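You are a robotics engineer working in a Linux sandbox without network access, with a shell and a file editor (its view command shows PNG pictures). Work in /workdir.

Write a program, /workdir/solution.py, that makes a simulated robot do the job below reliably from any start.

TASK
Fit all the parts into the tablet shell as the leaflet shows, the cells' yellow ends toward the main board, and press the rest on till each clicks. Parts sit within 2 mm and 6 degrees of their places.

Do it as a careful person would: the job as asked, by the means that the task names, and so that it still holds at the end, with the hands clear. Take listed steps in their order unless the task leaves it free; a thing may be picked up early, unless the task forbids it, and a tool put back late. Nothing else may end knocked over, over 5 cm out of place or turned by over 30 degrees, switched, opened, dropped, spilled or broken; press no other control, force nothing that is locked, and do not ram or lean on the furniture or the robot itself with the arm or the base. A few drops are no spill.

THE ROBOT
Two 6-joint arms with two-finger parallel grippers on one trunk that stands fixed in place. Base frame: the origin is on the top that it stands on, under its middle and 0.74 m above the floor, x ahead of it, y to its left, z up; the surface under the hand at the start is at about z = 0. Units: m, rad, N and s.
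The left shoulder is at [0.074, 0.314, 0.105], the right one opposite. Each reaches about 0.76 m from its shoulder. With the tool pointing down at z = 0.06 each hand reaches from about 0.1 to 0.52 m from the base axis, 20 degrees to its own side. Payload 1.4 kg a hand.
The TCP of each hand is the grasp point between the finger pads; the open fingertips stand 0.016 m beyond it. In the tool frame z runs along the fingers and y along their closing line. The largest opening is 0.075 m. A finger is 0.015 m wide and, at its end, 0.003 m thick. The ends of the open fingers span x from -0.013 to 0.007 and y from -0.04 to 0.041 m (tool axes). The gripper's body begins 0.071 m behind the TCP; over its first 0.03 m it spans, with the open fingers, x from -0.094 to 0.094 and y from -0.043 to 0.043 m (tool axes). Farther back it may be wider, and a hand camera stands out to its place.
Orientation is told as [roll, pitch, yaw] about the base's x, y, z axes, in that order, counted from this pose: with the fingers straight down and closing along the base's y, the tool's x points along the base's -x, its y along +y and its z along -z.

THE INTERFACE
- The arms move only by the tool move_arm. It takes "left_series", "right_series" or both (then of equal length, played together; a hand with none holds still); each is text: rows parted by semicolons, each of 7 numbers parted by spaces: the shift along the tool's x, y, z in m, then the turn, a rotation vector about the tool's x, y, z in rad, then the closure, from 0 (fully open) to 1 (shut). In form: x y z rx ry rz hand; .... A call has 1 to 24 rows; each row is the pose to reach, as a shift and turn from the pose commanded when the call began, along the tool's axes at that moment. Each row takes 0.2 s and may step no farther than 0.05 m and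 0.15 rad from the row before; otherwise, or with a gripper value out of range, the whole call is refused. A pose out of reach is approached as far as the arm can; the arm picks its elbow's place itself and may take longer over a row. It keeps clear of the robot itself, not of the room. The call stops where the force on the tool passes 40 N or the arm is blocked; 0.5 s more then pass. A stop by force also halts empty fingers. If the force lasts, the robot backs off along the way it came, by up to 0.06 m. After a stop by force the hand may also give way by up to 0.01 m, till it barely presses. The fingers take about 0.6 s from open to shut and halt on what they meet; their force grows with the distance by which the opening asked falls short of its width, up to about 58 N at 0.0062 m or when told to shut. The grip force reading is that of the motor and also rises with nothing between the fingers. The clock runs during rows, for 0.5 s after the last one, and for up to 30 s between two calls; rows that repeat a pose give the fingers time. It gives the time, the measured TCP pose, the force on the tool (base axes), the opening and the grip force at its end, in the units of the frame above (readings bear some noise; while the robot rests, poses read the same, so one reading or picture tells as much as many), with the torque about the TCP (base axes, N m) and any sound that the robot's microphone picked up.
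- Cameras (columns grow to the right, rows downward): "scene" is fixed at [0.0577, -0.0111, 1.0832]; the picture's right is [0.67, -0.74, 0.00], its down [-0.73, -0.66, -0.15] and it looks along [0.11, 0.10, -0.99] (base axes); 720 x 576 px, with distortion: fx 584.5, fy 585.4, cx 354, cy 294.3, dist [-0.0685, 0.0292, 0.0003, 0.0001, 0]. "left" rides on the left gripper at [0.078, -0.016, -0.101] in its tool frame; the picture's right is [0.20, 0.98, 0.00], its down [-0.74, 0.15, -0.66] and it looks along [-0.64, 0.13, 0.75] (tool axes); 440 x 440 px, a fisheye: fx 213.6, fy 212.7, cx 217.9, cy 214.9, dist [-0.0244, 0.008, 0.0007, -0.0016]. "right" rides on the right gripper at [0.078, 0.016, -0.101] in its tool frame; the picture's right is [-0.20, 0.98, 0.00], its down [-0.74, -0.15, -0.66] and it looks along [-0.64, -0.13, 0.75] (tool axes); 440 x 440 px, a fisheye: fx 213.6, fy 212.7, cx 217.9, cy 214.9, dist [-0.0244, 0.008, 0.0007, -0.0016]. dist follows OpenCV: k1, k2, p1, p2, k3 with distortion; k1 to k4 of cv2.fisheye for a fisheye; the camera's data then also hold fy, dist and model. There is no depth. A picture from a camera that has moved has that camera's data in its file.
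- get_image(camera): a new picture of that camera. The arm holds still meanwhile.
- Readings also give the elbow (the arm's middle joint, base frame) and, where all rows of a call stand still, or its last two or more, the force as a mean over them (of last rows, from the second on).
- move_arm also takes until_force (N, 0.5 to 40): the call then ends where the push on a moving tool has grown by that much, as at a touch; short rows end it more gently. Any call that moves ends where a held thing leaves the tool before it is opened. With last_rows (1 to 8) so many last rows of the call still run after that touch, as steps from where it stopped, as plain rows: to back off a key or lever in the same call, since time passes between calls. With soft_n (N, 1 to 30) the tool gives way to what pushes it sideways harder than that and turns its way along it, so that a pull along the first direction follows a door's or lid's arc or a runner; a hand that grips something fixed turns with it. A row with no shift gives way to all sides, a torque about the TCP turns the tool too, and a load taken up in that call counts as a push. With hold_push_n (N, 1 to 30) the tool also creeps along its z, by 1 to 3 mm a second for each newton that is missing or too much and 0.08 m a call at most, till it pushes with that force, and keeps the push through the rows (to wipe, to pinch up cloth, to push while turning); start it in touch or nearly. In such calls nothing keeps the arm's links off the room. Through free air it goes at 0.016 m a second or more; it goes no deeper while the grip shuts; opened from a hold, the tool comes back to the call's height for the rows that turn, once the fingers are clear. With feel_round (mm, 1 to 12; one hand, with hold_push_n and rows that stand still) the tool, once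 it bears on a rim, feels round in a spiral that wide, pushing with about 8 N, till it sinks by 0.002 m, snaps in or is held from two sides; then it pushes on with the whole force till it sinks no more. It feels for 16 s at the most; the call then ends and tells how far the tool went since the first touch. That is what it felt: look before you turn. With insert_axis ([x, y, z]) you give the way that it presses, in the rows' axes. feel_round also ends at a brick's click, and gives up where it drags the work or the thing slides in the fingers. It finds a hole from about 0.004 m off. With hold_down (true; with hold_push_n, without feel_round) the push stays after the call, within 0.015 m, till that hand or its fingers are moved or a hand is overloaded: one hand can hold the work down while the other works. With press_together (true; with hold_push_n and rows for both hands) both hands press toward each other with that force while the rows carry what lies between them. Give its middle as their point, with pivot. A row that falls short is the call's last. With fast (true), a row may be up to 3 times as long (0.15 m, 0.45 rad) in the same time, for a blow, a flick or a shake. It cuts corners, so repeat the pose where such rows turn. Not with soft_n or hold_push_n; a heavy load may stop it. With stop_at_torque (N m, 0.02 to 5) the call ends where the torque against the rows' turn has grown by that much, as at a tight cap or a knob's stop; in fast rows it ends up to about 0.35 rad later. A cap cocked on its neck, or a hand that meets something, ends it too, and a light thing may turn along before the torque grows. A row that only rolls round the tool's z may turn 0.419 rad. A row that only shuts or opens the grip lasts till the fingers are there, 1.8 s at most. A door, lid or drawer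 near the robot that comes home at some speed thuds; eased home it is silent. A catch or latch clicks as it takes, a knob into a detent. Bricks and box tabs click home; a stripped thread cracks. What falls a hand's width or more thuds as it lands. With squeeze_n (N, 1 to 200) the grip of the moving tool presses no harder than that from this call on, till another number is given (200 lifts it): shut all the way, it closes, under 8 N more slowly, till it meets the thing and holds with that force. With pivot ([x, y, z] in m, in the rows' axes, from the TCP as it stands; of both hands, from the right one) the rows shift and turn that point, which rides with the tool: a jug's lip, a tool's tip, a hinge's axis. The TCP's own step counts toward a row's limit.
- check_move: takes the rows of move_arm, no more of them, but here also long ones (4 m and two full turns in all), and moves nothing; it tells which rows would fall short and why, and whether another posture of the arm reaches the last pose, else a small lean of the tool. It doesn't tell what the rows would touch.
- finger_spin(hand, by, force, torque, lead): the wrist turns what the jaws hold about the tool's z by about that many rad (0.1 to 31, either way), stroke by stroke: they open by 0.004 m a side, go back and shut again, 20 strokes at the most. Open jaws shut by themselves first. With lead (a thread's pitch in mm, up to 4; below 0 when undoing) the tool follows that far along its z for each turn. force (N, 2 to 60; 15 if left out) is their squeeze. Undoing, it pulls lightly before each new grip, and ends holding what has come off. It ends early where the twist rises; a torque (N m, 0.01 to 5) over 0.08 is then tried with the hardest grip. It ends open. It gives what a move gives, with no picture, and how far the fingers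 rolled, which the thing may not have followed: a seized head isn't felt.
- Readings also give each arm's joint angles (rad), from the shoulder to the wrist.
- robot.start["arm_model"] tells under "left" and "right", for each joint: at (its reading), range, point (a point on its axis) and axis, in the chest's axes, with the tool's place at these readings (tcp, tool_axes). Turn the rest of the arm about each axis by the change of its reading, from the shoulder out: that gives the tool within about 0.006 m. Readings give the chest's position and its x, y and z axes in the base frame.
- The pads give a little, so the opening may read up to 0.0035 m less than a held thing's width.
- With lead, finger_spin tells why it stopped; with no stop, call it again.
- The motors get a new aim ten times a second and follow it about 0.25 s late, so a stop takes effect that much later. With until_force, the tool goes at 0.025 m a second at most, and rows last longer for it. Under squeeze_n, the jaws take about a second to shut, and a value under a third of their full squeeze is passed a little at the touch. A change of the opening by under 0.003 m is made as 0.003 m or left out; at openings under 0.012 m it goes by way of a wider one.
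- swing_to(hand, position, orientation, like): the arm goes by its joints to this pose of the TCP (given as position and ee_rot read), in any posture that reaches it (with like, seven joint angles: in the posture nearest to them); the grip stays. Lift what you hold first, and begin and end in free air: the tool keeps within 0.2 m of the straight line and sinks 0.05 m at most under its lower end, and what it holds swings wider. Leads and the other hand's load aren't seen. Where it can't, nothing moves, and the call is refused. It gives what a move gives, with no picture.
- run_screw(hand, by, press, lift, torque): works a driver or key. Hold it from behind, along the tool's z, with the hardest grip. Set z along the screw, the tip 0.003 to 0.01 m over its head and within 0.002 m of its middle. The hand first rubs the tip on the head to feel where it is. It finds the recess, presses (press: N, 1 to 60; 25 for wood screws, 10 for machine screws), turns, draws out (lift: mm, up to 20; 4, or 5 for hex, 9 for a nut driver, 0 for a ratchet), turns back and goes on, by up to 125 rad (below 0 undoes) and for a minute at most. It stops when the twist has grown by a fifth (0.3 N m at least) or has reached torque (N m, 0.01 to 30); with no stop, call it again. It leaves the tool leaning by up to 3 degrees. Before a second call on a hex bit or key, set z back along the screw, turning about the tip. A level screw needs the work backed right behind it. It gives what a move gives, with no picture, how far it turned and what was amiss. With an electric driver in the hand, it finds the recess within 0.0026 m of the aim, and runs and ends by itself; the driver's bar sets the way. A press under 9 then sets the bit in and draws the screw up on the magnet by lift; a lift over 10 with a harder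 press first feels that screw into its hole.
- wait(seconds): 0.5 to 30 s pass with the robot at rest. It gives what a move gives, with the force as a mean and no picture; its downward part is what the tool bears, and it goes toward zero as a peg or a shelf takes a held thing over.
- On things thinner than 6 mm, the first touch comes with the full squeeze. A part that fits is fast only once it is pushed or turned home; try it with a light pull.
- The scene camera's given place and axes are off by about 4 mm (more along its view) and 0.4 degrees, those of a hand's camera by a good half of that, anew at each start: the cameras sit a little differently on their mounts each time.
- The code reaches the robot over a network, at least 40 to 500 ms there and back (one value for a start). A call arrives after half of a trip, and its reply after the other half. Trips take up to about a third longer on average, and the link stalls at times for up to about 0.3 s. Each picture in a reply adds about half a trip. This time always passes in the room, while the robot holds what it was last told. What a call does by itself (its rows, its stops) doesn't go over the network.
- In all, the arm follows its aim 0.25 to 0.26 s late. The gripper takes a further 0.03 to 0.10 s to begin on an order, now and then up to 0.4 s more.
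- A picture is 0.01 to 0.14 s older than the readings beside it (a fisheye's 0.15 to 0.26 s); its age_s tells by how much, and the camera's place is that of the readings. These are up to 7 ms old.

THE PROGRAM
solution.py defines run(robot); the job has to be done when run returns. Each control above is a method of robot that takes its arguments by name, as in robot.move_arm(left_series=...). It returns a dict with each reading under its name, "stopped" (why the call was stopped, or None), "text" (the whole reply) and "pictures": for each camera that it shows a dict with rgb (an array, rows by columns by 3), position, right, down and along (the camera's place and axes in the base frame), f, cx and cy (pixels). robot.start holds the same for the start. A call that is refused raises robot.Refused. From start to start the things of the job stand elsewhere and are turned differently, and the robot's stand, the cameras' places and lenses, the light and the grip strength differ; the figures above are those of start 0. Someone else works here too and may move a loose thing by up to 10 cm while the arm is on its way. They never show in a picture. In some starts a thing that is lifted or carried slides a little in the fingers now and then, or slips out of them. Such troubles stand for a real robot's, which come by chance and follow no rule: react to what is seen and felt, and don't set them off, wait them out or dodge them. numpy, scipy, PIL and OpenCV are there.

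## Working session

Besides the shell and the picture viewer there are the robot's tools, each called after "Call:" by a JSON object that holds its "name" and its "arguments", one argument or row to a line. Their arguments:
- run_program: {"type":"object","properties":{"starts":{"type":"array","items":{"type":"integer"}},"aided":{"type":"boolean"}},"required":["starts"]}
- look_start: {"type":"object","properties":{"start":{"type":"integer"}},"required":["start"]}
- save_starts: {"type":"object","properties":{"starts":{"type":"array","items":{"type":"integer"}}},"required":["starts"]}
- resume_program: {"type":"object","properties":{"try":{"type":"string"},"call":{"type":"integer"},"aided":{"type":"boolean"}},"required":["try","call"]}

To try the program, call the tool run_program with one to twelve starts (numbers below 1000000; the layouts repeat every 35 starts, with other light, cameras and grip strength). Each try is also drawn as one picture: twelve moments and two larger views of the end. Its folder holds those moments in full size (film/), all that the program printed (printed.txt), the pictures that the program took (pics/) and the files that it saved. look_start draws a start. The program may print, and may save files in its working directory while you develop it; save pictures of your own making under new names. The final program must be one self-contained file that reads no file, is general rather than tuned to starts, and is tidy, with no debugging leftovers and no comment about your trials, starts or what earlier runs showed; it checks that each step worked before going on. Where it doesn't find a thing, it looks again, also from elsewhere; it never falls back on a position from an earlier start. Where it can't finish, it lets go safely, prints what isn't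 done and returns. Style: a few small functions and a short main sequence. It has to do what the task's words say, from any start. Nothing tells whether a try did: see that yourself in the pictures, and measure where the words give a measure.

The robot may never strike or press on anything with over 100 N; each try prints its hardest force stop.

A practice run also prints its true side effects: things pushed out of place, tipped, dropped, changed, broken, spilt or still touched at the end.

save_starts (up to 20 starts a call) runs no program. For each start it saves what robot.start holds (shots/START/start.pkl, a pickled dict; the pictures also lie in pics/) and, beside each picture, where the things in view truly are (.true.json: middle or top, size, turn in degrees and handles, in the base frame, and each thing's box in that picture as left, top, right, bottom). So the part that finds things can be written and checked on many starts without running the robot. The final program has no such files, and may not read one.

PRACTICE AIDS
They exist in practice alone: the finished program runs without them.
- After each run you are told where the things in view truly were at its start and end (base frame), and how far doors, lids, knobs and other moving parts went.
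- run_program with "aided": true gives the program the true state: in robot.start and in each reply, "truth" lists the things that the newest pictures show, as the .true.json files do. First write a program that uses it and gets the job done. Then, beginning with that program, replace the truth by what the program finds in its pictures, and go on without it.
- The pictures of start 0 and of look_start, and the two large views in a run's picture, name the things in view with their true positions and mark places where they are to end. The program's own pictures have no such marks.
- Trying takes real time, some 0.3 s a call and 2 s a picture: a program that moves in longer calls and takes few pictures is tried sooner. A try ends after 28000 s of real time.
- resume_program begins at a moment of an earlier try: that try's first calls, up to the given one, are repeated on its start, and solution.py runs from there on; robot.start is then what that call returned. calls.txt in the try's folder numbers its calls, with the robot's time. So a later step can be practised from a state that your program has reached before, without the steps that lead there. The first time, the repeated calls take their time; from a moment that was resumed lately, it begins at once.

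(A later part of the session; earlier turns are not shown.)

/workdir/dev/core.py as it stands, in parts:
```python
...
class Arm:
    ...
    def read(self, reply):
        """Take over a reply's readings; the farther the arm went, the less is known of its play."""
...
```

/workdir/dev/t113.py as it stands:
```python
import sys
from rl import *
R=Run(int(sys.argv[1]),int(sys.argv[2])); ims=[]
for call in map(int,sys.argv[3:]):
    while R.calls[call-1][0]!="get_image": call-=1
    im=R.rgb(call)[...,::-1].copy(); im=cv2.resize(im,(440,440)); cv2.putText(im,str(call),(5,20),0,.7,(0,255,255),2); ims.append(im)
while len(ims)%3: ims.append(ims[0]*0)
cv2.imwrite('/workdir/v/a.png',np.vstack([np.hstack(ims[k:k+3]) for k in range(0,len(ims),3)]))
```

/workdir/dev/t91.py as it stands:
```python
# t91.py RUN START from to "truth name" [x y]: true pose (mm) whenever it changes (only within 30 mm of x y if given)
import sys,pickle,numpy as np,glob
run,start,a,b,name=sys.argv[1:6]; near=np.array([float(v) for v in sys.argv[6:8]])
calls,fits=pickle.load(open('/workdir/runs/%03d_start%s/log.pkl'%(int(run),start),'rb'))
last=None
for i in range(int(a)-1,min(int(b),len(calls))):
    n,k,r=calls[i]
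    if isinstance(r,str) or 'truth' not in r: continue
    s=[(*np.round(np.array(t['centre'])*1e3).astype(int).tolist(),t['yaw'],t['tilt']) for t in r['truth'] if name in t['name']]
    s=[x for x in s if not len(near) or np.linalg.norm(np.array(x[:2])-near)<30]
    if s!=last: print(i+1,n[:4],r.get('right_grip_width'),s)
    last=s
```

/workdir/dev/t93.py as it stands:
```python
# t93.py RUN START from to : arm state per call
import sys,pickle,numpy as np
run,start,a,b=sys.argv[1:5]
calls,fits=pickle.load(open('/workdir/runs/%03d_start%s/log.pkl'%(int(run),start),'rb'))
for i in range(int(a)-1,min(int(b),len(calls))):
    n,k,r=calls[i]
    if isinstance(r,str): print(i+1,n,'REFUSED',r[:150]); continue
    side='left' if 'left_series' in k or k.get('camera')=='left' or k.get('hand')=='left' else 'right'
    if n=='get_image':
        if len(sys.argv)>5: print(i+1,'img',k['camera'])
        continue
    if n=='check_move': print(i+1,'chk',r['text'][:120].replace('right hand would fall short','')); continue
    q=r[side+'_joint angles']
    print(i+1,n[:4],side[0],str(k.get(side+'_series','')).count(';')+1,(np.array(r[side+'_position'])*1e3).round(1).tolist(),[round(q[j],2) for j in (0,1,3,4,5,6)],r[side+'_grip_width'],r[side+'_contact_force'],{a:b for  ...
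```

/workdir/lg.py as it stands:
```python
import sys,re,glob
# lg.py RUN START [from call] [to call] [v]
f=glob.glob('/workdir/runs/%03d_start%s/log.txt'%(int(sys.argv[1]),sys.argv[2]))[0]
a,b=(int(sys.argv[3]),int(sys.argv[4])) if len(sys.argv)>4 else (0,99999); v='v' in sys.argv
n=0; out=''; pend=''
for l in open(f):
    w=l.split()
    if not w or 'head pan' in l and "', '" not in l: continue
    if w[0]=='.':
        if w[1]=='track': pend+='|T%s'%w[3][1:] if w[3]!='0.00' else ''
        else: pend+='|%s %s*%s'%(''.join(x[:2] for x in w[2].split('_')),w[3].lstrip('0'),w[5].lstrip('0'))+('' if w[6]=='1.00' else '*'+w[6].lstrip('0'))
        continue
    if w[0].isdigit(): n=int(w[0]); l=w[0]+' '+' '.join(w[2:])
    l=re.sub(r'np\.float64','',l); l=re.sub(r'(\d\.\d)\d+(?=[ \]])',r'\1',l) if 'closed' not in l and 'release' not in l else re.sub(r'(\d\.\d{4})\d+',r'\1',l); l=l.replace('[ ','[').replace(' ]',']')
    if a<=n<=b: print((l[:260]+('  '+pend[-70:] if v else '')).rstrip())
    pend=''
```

Call:
{"name": "run_program", "arguments": {
  "starts": [356,357,358,359],
  "aided": true
}}

```text
start 356: the program ran to its end; ended at 1398 s after 1016 calls; force stops 0; side effects: none; picture: runs/051_start356/film.png
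truly, at the start (base frame, m): battery cell middle [0.229, -0.008, 0.002], turned 104.0 degrees; battery cell middle [-0.044, -0.344, 0.002], turned -174.0 degrees; main board middle [0.054, -0.45, 0.002], turned 142.0 degrees; short ribbon middle [0.063, -0.713, 0.013], turned -98.0 degrees; short ribbon middle [0.057, -0.757, 0.013], turned -98.0 degrees; speaker box middle [0.22, -0.089, 0.015], turned -90.0 degrees; speaker box middle [0.22, -0.133, 0.015], turned -90.0 degrees; speaker box middle [0.22, -0.177, 0.015], turned -90.0 degrees; speaker box middle [0.22, -0.221, 0.015], turned -90.0 degrees; large camera middle [0.15, -0.155, 0.015], turned -90.0 degrees; small camera middle [0.15, -0.205, 0.015], turned -90.0 degrees; vibration motor middle [0.15, -0.105, 0.014], turned -90.0 degrees; charging board middle [0.072, -0.647, 0.014], turned 82.0 degrees; long ribbon middle [0.191, -0.778, 0.013], turned -98.0 degrees; long shield can middle [0.132, -0.709, 0.013], turned -98.0 degrees; short shield can middle [0.14, -0.65, 0.013], turned -98.0 degrees
truly, at the end (base frame, m): battery cell middle [0.201, -0.37, 0.02], turned -90.0 degrees; battery cell middle [0.201, -0.45, 0.02], turned -90.0 degrees; main board middle [0.263, -0.41, 0.021], turned -90.0 degrees; short ribbon middle [0.064, -0.712, 0.013], turned -92.0 degrees; short ribbon middle [0.057, -0.757, 0.013], turned -98.0 degrees; speaker box middle [0.22, -0.089, 0.015], turned -90.0 degrees; speaker box middle [0.22, -0.133, 0.015], turned -90.0 degrees; speaker box middle [0.22, -0.177, 0.015], turned -90.0 degrees; speaker box middle [0.22, -0.221, 0.015], turned -90.0 degrees; large camera middle [0.265, -0.34, 0.021], turned -90.0 degrees; small camera middle [0.298, -0.275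, 0.003], turned -92.0 degrees; vibration motor middle [0.215, -0.311, 0.02], turned -89.0 degrees; long ribbon middle [0.191, -0.778, 0.013], turned -98.0 degrees; long shield can middle [0.132, -0.716, 0.013], turned -97.0 degrees; copper heat spreader middle [0.186, -0.686, 0.013], turned -98.0 degrees; leaflet middle [0.457, -0.49, 0.133], turned -95.0 degrees
FAIL 4 the small camera does not stay in its seat

start 357: the program ran to its end; ended at 2780 s after 1662 calls; force stops 1, the hardest at 60 N; side effects: none; picture: runs/051_start357/film.png
truly, at the start (base frame, m): battery cell middle [0.423, -0.077, 0.006], turned 64.0 degrees; battery cell middle [0.214, -0.029, 0.006], turned 174.0 degrees; main board middle [0.358, -0.387, 0.014], turned 86.0 degrees; short ribbon middle [0.216, -0.373, 0.013], turned -90.0 degrees; short ribbon middle [0.216, -0.417, 0.013], turned -90.0 degrees; speaker box middle [0.241, 0.247, 0.015], turned -69.0 degrees; speaker box middle [0.257, 0.206, 0.015], turned -69.0 degrees; speaker box middle [0.272, 0.165, 0.015], turned -69.0 degrees; speaker box middle [0.287, 0.123, 0.015], turned -69.0 degrees; large camera middle [0.199, 0.161, 0.015], turned -69.0 degrees; small camera middle [0.216, 0.114, 0.015], turned -69.0 degrees; vibration motor middle [0.181, 0.207, 0.014], turned -69.0 degrees; charging board middle [0.215, -0.307, 0.014], turned 90.0 degrees; long ribbon middle [0.351, -0.421, 0.013], turned -90.0 degrees; long shield can middle [0.284, -0.36, 0.013], turned -90.0 degrees; short shield can middle [0.283, -0.3, 0.013], turned -90.0 degrees
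truly, at the end (base frame, m): battery cell middle [0.301, -0.07, 0.02], turned -90.0 degrees; battery cell middle [0.301, -0.15, 0.02], turned -90.0 degrees; main board middle [0.363, -0.11, 0.021], turned -90.0 degrees; short ribbon middle [0.34, -0.07, 0.024], turned -90.0 degrees; short ribbon middle [0.211, -0.409, 0.01], turned -90.0 degrees; speaker box middle [0.267, -0.011, 0.021], turned -91.0 degrees; speaker box middle [0.363, -0.011, 0.021], turned -90.0 degrees; speaker box middle [0.267, -0.209, 0.021], turned -90.0 degrees; speaker box middle [0.363, -0.209, 0.021], turned -90.0 degrees; large camera middle [0.365, -0.04, 0.021], turned -90.0 degrees; small camera middle [0.365, -0.18, 0.02], turned -90.0 degrees; vibration motor middle [0.315, -0.011, 0.02], turned -92.0 degrees; charging board middle [0.248, -0.11, 0.02], turned -90.0 degrees; long ribbon middle [0.302, -0.11, 0.024], turned -90.0 degrees; long shield can middle [0.369, -0.086, 0.023], turned -90.0 degrees; short shield can middle [0.369, -0.132, 0.023], turned -90.0 degrees
FAIL 4 the short ribbon is not found

start 358: the program ran to its end; ended at 1540 s after 1117 calls; force stops 0; side effects: none; picture: runs/051_start358/film.png
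truly, at the start (base frame, m): battery cell middle [0.306, 0.221, 0.006], turned -41.0 degrees; battery cell middle [0.098, 0.093, 0.002], turned -120.0 degrees; main board middle [0.297, -0.656, 0.002], turned 53.0 degrees; short ribbon middle [0.235, -0.47, 0.013], turned -90.0 degrees; short ribbon middle [0.235, -0.514, 0.013], turned -90.0 degrees; speaker box middle [0.319, 0.1, 0.015], turned -93.0 degrees; speaker box middle [0.316, 0.056, 0.015], turned -93.0 degrees; speaker box middle [0.314, 0.012, 0.015], turned -93.0 degrees; speaker box middle [0.311, -0.032, 0.015], turned -93.0 degrees; large camera middle [0.245, 0.038, 0.015], turned -93.0 degrees; small camera middle [0.242, -0.012, 0.015], turned -93.0 degrees; vibration motor middle [0.248, 0.088, 0.014], turned -93.0 degrees; charging board middle [0.235, -0.404, 0.014], turned 90.0 degrees; long ribbon middle [0.37, -0.517, 0.013], turned -90.0 degrees; long shield can middle [0.303, -0.456, 0.013], turned -90.0 degrees; short shield can middle [0.303, -0.396, 0.013], turned -90.0 degrees
truly, at the end (base frame, m): battery cell middle [0.301, -0.17, 0.02], turned -90.0 degrees; battery cell middle [0.301, -0.25, 0.02], turned -90.0 degrees; main board middle [0.363, -0.21, 0.021], turned -90.0 degrees; short ribbon middle [0.341, -0.17, 0.024], turned -87.0 degrees; short ribbon middle [0.34, -0.25, 0.024], turned -90.0 degrees; speaker box middle [0.267, -0.111, 0.021], turned -90.0 degrees; speaker box middle [0.363, -0.111, 0.021], turned -90.0 degrees; speaker box middle [0.267, -0.309, 0.021], turned -90.0 degrees; speaker box middle [0.363, -0.309, 0.021], turned -91.0 degrees; large camera middle [0.365, -0.14, 0.021], turned -91.0 degrees; small camera middle [0.365, -0.28, 0.02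], turned -90.0 degrees; vibration motor middle [0.315, -0.111, 0.02], turned -90.0 degrees; charging board middle [0.248, -0.21, 0.02], turned -89.0 degrees; long ribbon middle [0.302, -0.21, 0.024], turned -90.0 degrees; short shield can middle [0.369, -0.232, 0.023], turned -90.0 degrees; copper heat spreader middle [0.369, -0.207, 0.024], turned -90.0 degrees

start 359: the program ran to its end; ended at 2038 s after 1489 calls; force stops 0; side effects: none; picture: runs/051_start359/film.png
truly, at the start (base frame, m): battery cell middle [0.174, 0.169, 0.006], turned 84.0 degrees; battery cell middle [0.422, -0.015, 0.006], turned -148.0 degrees; main board middle [0.107, -0.051, 0.002], turned -114.0 degrees; short ribbon middle [0.202, -0.347, 0.013], turned -103.0 degrees; short ribbon middle [0.192, -0.39, 0.013], turned -103.0 degrees; speaker box middle [0.33, 0.301, 0.015], turned -105.0 degrees; speaker box middle [0.319, 0.258, 0.015], turned -105.0 degrees; speaker box middle [0.307, 0.216, 0.015], turned -105.0 degrees; speaker box middle [0.296, 0.173, 0.015], turned -105.0 degrees; large camera middle [0.245, 0.255, 0.015], turned -105.0 degrees; small camera middle [0.232, 0.207, 0.015], turned -105.0 degrees; vibration motor middle [0.258, 0.303, 0.014], turned -105.0 degrees; charging board middle [0.218, -0.283, 0.014], turned 77.0 degrees; long ribbon middle [0.323, -0.425, 0.013], turned -103.0 degrees; long shield can middle [0.272, -0.35, 0.013], turned -103.0 degrees; short shield can middle [0.285, -0.291, 0.013], turned -103.0 degrees
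truly, at the end (base frame, m): battery cell middle [0.301, -0.02, 0.02], turned -90.0 degrees; battery cell middle [0.301, -0.1, 0.02], turned -90.0 degrees; main board middle [0.363, -0.06, 0.021], turned -90.0 degrees; short ribbon middle [0.206, -0.347, 0.013], turned -103.0 degrees; short ribbon middle [0.196, -0.39, 0.013], turned -103.0 degrees; speaker box middle [0.363, -0.159, 0.021], turned -90.0 degrees; speaker box middle [0.267, -0.159, 0.021], turned -90.0 degrees; speaker box middle [0.363, 0.039, 0.021], turned -90.0 degrees; speaker box middle [0.267, 0.039, 0.021], turned -90.0 degrees; large camera middle [0.365, 0.01, 0.021], turned -90.0 degrees; small camera middle [0.365, -0.13, 0.02], turned -90.0 degrees; vibration motor middle [0.315, 0.039, 0.02], turned -89.0 degrees; charging board middle [0.248, -0.06, 0.02], turned -90.0 degrees; long ribbon middle [0.327, -0.425, 0.013], turned -103.0 degrees; long shield can middle [0.369, -0.036, 0.023], turned -90.0 degrees; short shield can middle [0.283, -0.294, 0.013], turned -103.0 degrees
FAIL 4 the short can does not stay in its seat
```

```bash
cd /workdir; python3 - <<'EOF'
s=open('ls.py').read()
s=s.replace("c~?t?d~?p{0,3}P?\\+$","c~?t?(d~?p{0,3}P?\\+|\\+d( f)*)$")
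open('ls.py','w').write(s)
EOF
python3 ls.py 051 | cut -c1-1100
```

```text
356 | 45:ce R8 c+d | 65:ce R2 c !left LOST | 85:ce R2 c !left LOST | 168:mabo R5 R3 c+d | 195:ce R2 !chk c+d | 222:ce R3 R3 c+d f f f f f f | 284:mabo R6 R2 c+d | 733:smca R3 c !left LOST f | 758:smca R1~ | 777:smca R3~ | 796:smca R4~ | 811:smca R4~ | 820:smca R5~ | 837:smca R5 c | 860:smca R4 c | 881:smca R6~ | 890:smca R6~ | 909:smca R6~ | 926:smca R7~ c | 953:smca R7~ | 964:smca R7 | 988:smca R7~ c END1016
357 | 30:ce R6 R6 ct+d | 120:mabo R2 c !chk+d | 145:ce R2 R2 c+d | 224:mabo R2 R4 c+d | 313:mabo R3 R2 c+d | 453:chbo R7 R10 c !left | 476:chbo R9 c !left | 492:chbo R10 cdpP+ | 584:mo L4 !chk L3 cdpP+ | 648:laca L2 cdspP+ | 719:smca R2 cd | 890:sp L4 L5 cd | 961:sp R3 R3 cdpp !force+ | 1079:lori R3 R1 c !left | 1107:lori R8 c | 1123:lori R20 DRAG | 1140:lori R20 DRAG | 1155:lori R20 DRAG | 1170:lori R20 cdP+ | 1245:shri R1 b f | 1342:shri R1 b f | 1400:shri R3 !chk !chk !chk !chk f | 1486:shri R4 f | 1550:shri R2 !chk END1662
358 | 77:ce R2 c !left | 145:mabo R2 c !left LOST | 212:ce R2 c !chk+d f f f f f f | 352:mabo R2 R2 c+d | 483:chbo R4 cdppppppppspP+ | 1083:sp R2 cdP+ END1117
359 | 12:mabo R5 c !left | 57:ce R2 c !left LOST | 101:ce R4 ct !reach+d f f f f f f | 210:ce chk*11 L7 c+d f f f f f f | 325:ce L2 c !left LOST b f | 346:ce L2 c+d~ f f f f f f | 405:mabo R3 c !left LOST | 600:chbo R5 cd | 981:sp L4 cd | 1083:shca R2 c | 1096:shca R3 c | 1109:shca R3 c | 1122:shca R5 b f | 1180:shca R4 R19 f | 1240:shca R17 b f | 1296:shca R18 f | 1303:shca R4 c | 1322:shca R4 f | 1399:shca R5 | 1415:shca R6 c | 1433:shca R6 | 1445:shca R6 | 1453:shca R7 | 1467:shca R8 c END1489
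```

```bash
cd /workdir && python3 lg.py 051 356 733 835 | cut -c1-170; cd dev; python3 t91.py 051 356 733 1016 "small camera" | tail -12 | cut -c1-120; cd ..; python3 lg.py 051 359 1083 1124 v | cut -c1-200;  cd dev; python3 t91.py 051 359 0 1489 "short shield can" | tail -12 | cut -c1-120
```

```text
733 DONE large camera [0.0 -0.0 -0.0 0. 0.0 0.5]
733 PART small camera 0
733 plan 3.8 right lean 0.2 (1, 0, np.True_) False [70. 50. 18.]
740 miss [-1.5 1.0 1.1 0.6 2.9 17.2] 0.60
742 miss [-0.1 0.8 0.5 0.9 4.5 6.7] 0.53
744 miss [-0.0 -0.4 0.3 7.1 2.8 -0.9] 0.48
745 closed 0.01 [1.24 -0.66 -1.42 -11.6 -8.45 6.77] plan z 1.8 [-0.2 0.7 0.4]
746 clasp [0.0 0.9 1.3 10.9 10.4 0.2]
748 ! move_arm ['stopped in row 7 (right hand): the held thing left the tool; the commanded pose is now the measured one']
749 drop False
755 lead [285.2 -281.0 -0.2]
758 settled [-8.8 -10.7]
758 found small camera score 0.8 [284.9 -281.1 0.2] -96.6284921504804
758 lies [-203.8 32.4 -16.9 -4.6 9.3 -100.4]
758 PART small camera 1
758 plan 1.8 right lean 0.0 (1, 0, np.False_) False [70. 50. 18.]
765 miss [-1.8 1.6 -2.7 -10.4 3.1 4.6] 0.50
767 miss [-1.9 1.7 -1.2 -7.0 6.1 17.3] 0.49
769 miss [-1.9 1.6 -1.1 -9.6 0.7 21.5] 0.55
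771 miss [-1.7 1.7 -0.8 -9.4 -7.6 10.0] 0.68
773 miss [-1.6 1.7 -0.7 -3.0 -7.3 -0.1] 0.82
774 late [0. -0.0 -0.0 0. -0.0 0.0]
777 lies [-203.7 32.2 -16.5 38.7 17.6 -55.0]
777 PART small camera 2
777 plan 3.3 right lean 0.0 (1, 0, np.False_) False [70. 50. 18.]
784 miss [0.2 1.7 -0.8 -2.7 -7.2 22.7] 0.80
786 miss [0.7 1.7 -0.3 1.2 4.3 0.2] 0.70
788 miss [0.8 1.8 0.2 5.3 4.9 -9.5] 0.69
790 miss [0.8 2.0 -0.0 -4.8 5.6 -1.4] 0.74
792 miss [0.8 2.1 -0.0 -9.2 3.7 -1.0] 0.61
793 late [0.0 -0.0 -0.0 0.0 -0.0 0.0]
796 lies [-204.1 32.5 -16.7 43.3 37.4 -34.7]
796 PART small camera 3
796 plan 4.7 right lean -0.3 (0, 0, np.False_) True [70. 50. 18.]
803 miss [-7.7 -0.6 -1.3 -3.0 13.6 -4.8] 0.78
805 miss [-7.6 -0.7 -1.0 5.2 -20.3 -2.9] 0.81
807 miss [-7.5 -0.7 -0.9 4.4 -21.9 -1.8] 0.66
808 late [-0.0 -0.0 -0.0 0.0 0.0 -0.0]
811 lies [-205.4 33.0 -16.8 40.8 -22.5 -22.6]
811 PART small camera 4
811 plan 4.8 right lean 0.0 (1, 0, np.False_) False [70. 50. 18.]
817 late [0.0 -0.0 -0.0 0.0 0.0 -0.0]
820 lies [-204.6 32.7 -16.8 40.9 -17.4 -46.6]
820 PART small camera 5
820 plan 5.1 right lean 0.3 (0, 2, np.True_) False [70. 50. 18.]
827 miss [-0.3 1.1 1.7 9.2 -13.0 -13.2] 0.77
829 miss [2.4 1.2 -4.3 21.1 7.5 -11.7] 0.79
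831 miss [2.4 1.3 -4.1 8.6 12.3 -4.6] 0.79
833 miss [2.4 1.3 -4.1 10.3 8.6 -3.5] 0.77
834 late [0.0 -0.0 -0. 0.0 0.0 0.0]
733 get_ None [(150, -205, 15, -90.0, 0)]
745 move 0.01 [(150, -207, 15, -89.0, 0)]
747 move 0.01 [(150, -207, 50, -89.0, 0)]
748 move 0.0 [(297, -276, 3, -94.0, 0)]
774 move 0.0184 [(298, -276, 3, -93.0, 0)]
793 move 0.019 [(298, -275, 3, -93.0, 0)]
982 move 0.0186 [(298, -275, 3, -92.0, 0)]
1083 DONE long can [-0.1 -0.0 0.0 0.0 -0.0 -0.3]  |T.97|loca .84*1.00*.94
1083 PART short can 0
1083 plan 2.2 right lean 0.0 (0, 2, np.False_) False [22. 54. 21.9]
1090 miss [0.0 0.9 -0.2 -0.8 -4.3 11.9] 0.19   .27*.00*.19|shca .30*1.00*.21|shca .13*.00*.00|T.80|shca .19*1.00*.04
1092 miss [0.7 -0.3 -0.5 -2.3 5.0 15.3] 0.15  |T.77|shca .15*1.00*.06
1093 closed 0.0127 [1.07 -1.24 0.19 -6.84 -7.05 -13.14] plan z -2.8 [0.3 0.4 1.7]
1096 lies [212.7 -82.7 -9.7 -0.7 -7.5 -206.9]
1096 PART short can 1
1096 plan 3.7 right lean 0.0 (0, 2, np.False_) False [22. 54. 21.9]
1103 miss [0.1 0.4 0.3 0.2 -17.6 -1.8] 0.21   .18*.00*.00|shca .17*1.00*.38|shca .38*.00*.40|T.82|shca .21*1.00*.01
1105 miss [0.9 -1.0 0.2 -12.6 -1.0 16.8] 0.08  |T.78|shca .08*1.00*.33
1106 closed 0.0129 [1.21 -0.32 -0.2 -14.55 -4.91 -26.25] plan z -2.8 [0.9 0.3 1.9]
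1109 lies [213.9 -83.6 -9.4 7.4 -7.4 -188.4]
1109 PART short can 2
1109 plan 3.9 right lean 0.2 (0, 2, np.True_) False [22. 54. 21.9]
1116 miss [-0.4 -0.5 -0.2 -12.5 25.4 9.5] 0.23  .32*.00*.00|shca .35*1.00*.17|shca .27*1.00*.64|T.85|shca .23*1.00*.03
1118 miss [0.3 0.1 -0.0 -6.9 16.8 19.9] 0.10  |T.79|shca .10*1.00*.00
1119 closed 0.0127 [0.29 -0.8 0.4 0.58 -7.34 -26.8] plan z -2.3 [0.2 -0.3 -0.1]
1122 lies [213.3 -83.4 -9.6 19.5 35.5 -183.5]
1122 PART short can 3
1122 plan 5.2 right lean 0.0 (0, 2, np.False_) False [22. 54. 21.9]
0 move 0.029 [(283, -294, 13, -103.0, 90)]
1 swin 0.075 [(285, -291, 13, -103.0, 0)]
449 move 0.0101 [(278, -292, 13, -106.0, 82)]
572 move 0.0315 [(278, -292, 13, -105.0, 82)]
1057 move 0.0153 [(278, -292, 13, -105.0, 81)]
1093 move 0.0127 [(280, -293, 13, -103.0, 88)]
1094 move 0.0227 [(279, -293, 13, -103.0, 90)]
1106 move 0.0129 [(281, -294, 13, -104.0, 88)]
1107 move 0.0229 [(281, -294, 13, -104.0, 90)]
1119 move 0.0127 [(281, -294, 13, -104.0, 89)]
1120 move 0.0227 [(281, -294, 13, -104.0, 90)]
1317 move 0.0 [(283, -294, 13, -103.0, 90)]
```

```bash
cd /workdir && ls && wc -l src/*.py && ls runs 2>/dev/null | tail -5
```

```text
bak
build.py
dev
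ed.py
exp
lg.py
ls.py
pics
runs
shots
solution.py
src
st.py
start0
tab.py
v
  103 src/p1_geometry.py
  141 src/p2_shapes.py
   77 src/p3_belief.py
  282 src/p4_vision.py
   58 src/p4b_search.py
  281 src/p5_arm.py
  313 src/p6_bench.py
  181 src/p7_plan.py
  347 src/p8_job.py
 1783 total
050_start355
051_start356
051_start357
051_start358
051_start359
```

```bash
cd /workdir && python3 lg.py 051 356 760 840 2>&1 | cut -c1-200 | head -70
```

```text
765 miss [-1.8 1.6 -2.7 -10.4 3.1 4.6] 0.50
767 miss [-1.9 1.7 -1.2 -7.0 6.1 17.3] 0.49
769 miss [-1.9 1.6 -1.1 -9.6 0.7 21.5] 0.55
771 miss [-1.7 1.7 -0.8 -9.4 -7.6 10.0] 0.68
773 miss [-1.6 1.7 -0.7 -3.0 -7.3 -0.1] 0.82
774 late [0. -0.0 -0.0 0. -0.0 0.0]
777 lies [-203.7 32.2 -16.5 38.7 17.6 -55.0]
777 PART small camera 2
777 plan 3.3 right lean 0.0 (1, 0, np.False_) False [70. 50. 18.]
784 miss [0.2 1.7 -0.8 -2.7 -7.2 22.7] 0.80
786 miss [0.7 1.7 -0.3 1.2 4.3 0.2] 0.70
788 miss [0.8 1.8 0.2 5.3 4.9 -9.5] 0.69
790 miss [0.8 2.0 -0.0 -4.8 5.6 -1.4] 0.74
792 miss [0.8 2.1 -0.0 -9.2 3.7 -1.0] 0.61
793 late [0.0 -0.0 -0.0 0.0 -0.0 0.0]
796 lies [-204.1 32.5 -16.7 43.3 37.4 -34.7]
796 PART small camera 3
796 plan 4.7 right lean -0.3 (0, 0, np.False_) True [70. 50. 18.]
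803 miss [-7.7 -0.6 -1.3 -3.0 13.6 -4.8] 0.78
805 miss [-7.6 -0.7 -1.0 5.2 -20.3 -2.9] 0.81
807 miss [-7.5 -0.7 -0.9 4.4 -21.9 -1.8] 0.66
808 late [-0.0 -0.0 -0.0 0.0 0.0 -0.0]
811 lies [-205.4 33.0 -16.8 40.8 -22.5 -22.6]
811 PART small camera 4
811 plan 4.8 right lean 0.0 (1, 0, np.False_) False [70. 50. 18.]
817 late [0.0 -0.0 -0.0 0.0 0.0 -0.0]
820 lies [-204.6 32.7 -16.8 40.9 -17.4 -46.6]
820 PART small camera 5
820 plan 5.1 right lean 0.3 (0, 2, np.True_) False [70. 50. 18.]
827 miss [-0.3 1.1 1.7 9.2 -13.0 -13.2] 0.77
829 miss [2.4 1.2 -4.3 21.1 7.5 -11.7] 0.79
831 miss [2.4 1.3 -4.1 8.6 12.3 -4.6] 0.79
833 miss [2.4 1.3 -4.1 10.3 8.6 -3.5] 0.77
834 late [0.0 -0.0 -0. 0.0 0.0 0.0]
837 lies [-204.6 32.8 -17.0 -1.1 -48.0 -58.8]
837 PART small camera 6
837 plan 5.5 right lean -0.2 (0, 0, np.False_) True [70. 50. 18.]
```

```bash
cd /workdir/dev && rm -f ../v/a.png; python3 t113.py 051 356 764 772 790 805 2>&1 | tail -3; python3 t93.py 051 356 760 775 | cut -c1-220
```

```text
760 chk every row is in reach
761 move r 9 [300.5, -274.1, 61.9] [0.06, 0.04, 2.03, 1.03, 1.56, 0.22] 0.0308 [0.0, 0.9, -1.0]  
763 move r 2 [300.5, -273.9, 61.5] [0.07, 0.04, 2.03, 1.02, 1.57, 0.22] 0.0186 [-1.0, -1.2, -0.1] {'squeeze_n': 18} 
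764 move r 2 [300.9, -274.4, 31.7] [0.06, 0.07, 2.13, 0.89, 1.56, 0.21] 0.0186 [1.5, 0.7, 1.6]  
766 move r 2 [300.7, -274.1, 30.5] [0.07, 0.06, 2.14, 0.88, 1.57, 0.21] 0.0186 [1.7, 1.3, 1.9]  
768 move r 2 [300.2, -274.3, 30.7] [0.07, 0.04, 2.15, 0.86, 1.56, 0.2] 0.0186 [1.5, 0.9, 2.6]  
770 move r 2 [299.8, -274.0, 30.6] [0.07, 0.03, 2.17, 0.85, 1.56, 0.19] 0.0184 [1.4, 1.7, 1.8]  
772 move r 2 [299.1, -273.9, 30.3] [0.07, 0.03, 2.17, 0.85, 1.57, 0.18] 0.0186 [1.9, 1.3, 1.9]  
774 move r 2 [298.9, -272.4, 19.9] [0.07, 0.05, 2.2, 0.81, 1.56, 0.18] 0.0184 [0.3, 1.7, 3.5]  
775 move r 3 [298.8, -272.3, 19.9] [0.07, 0.05, 2.2, 0.81, 1.56, 0.18] 0.0184 [0.0, 2.2, 3.4]  
```

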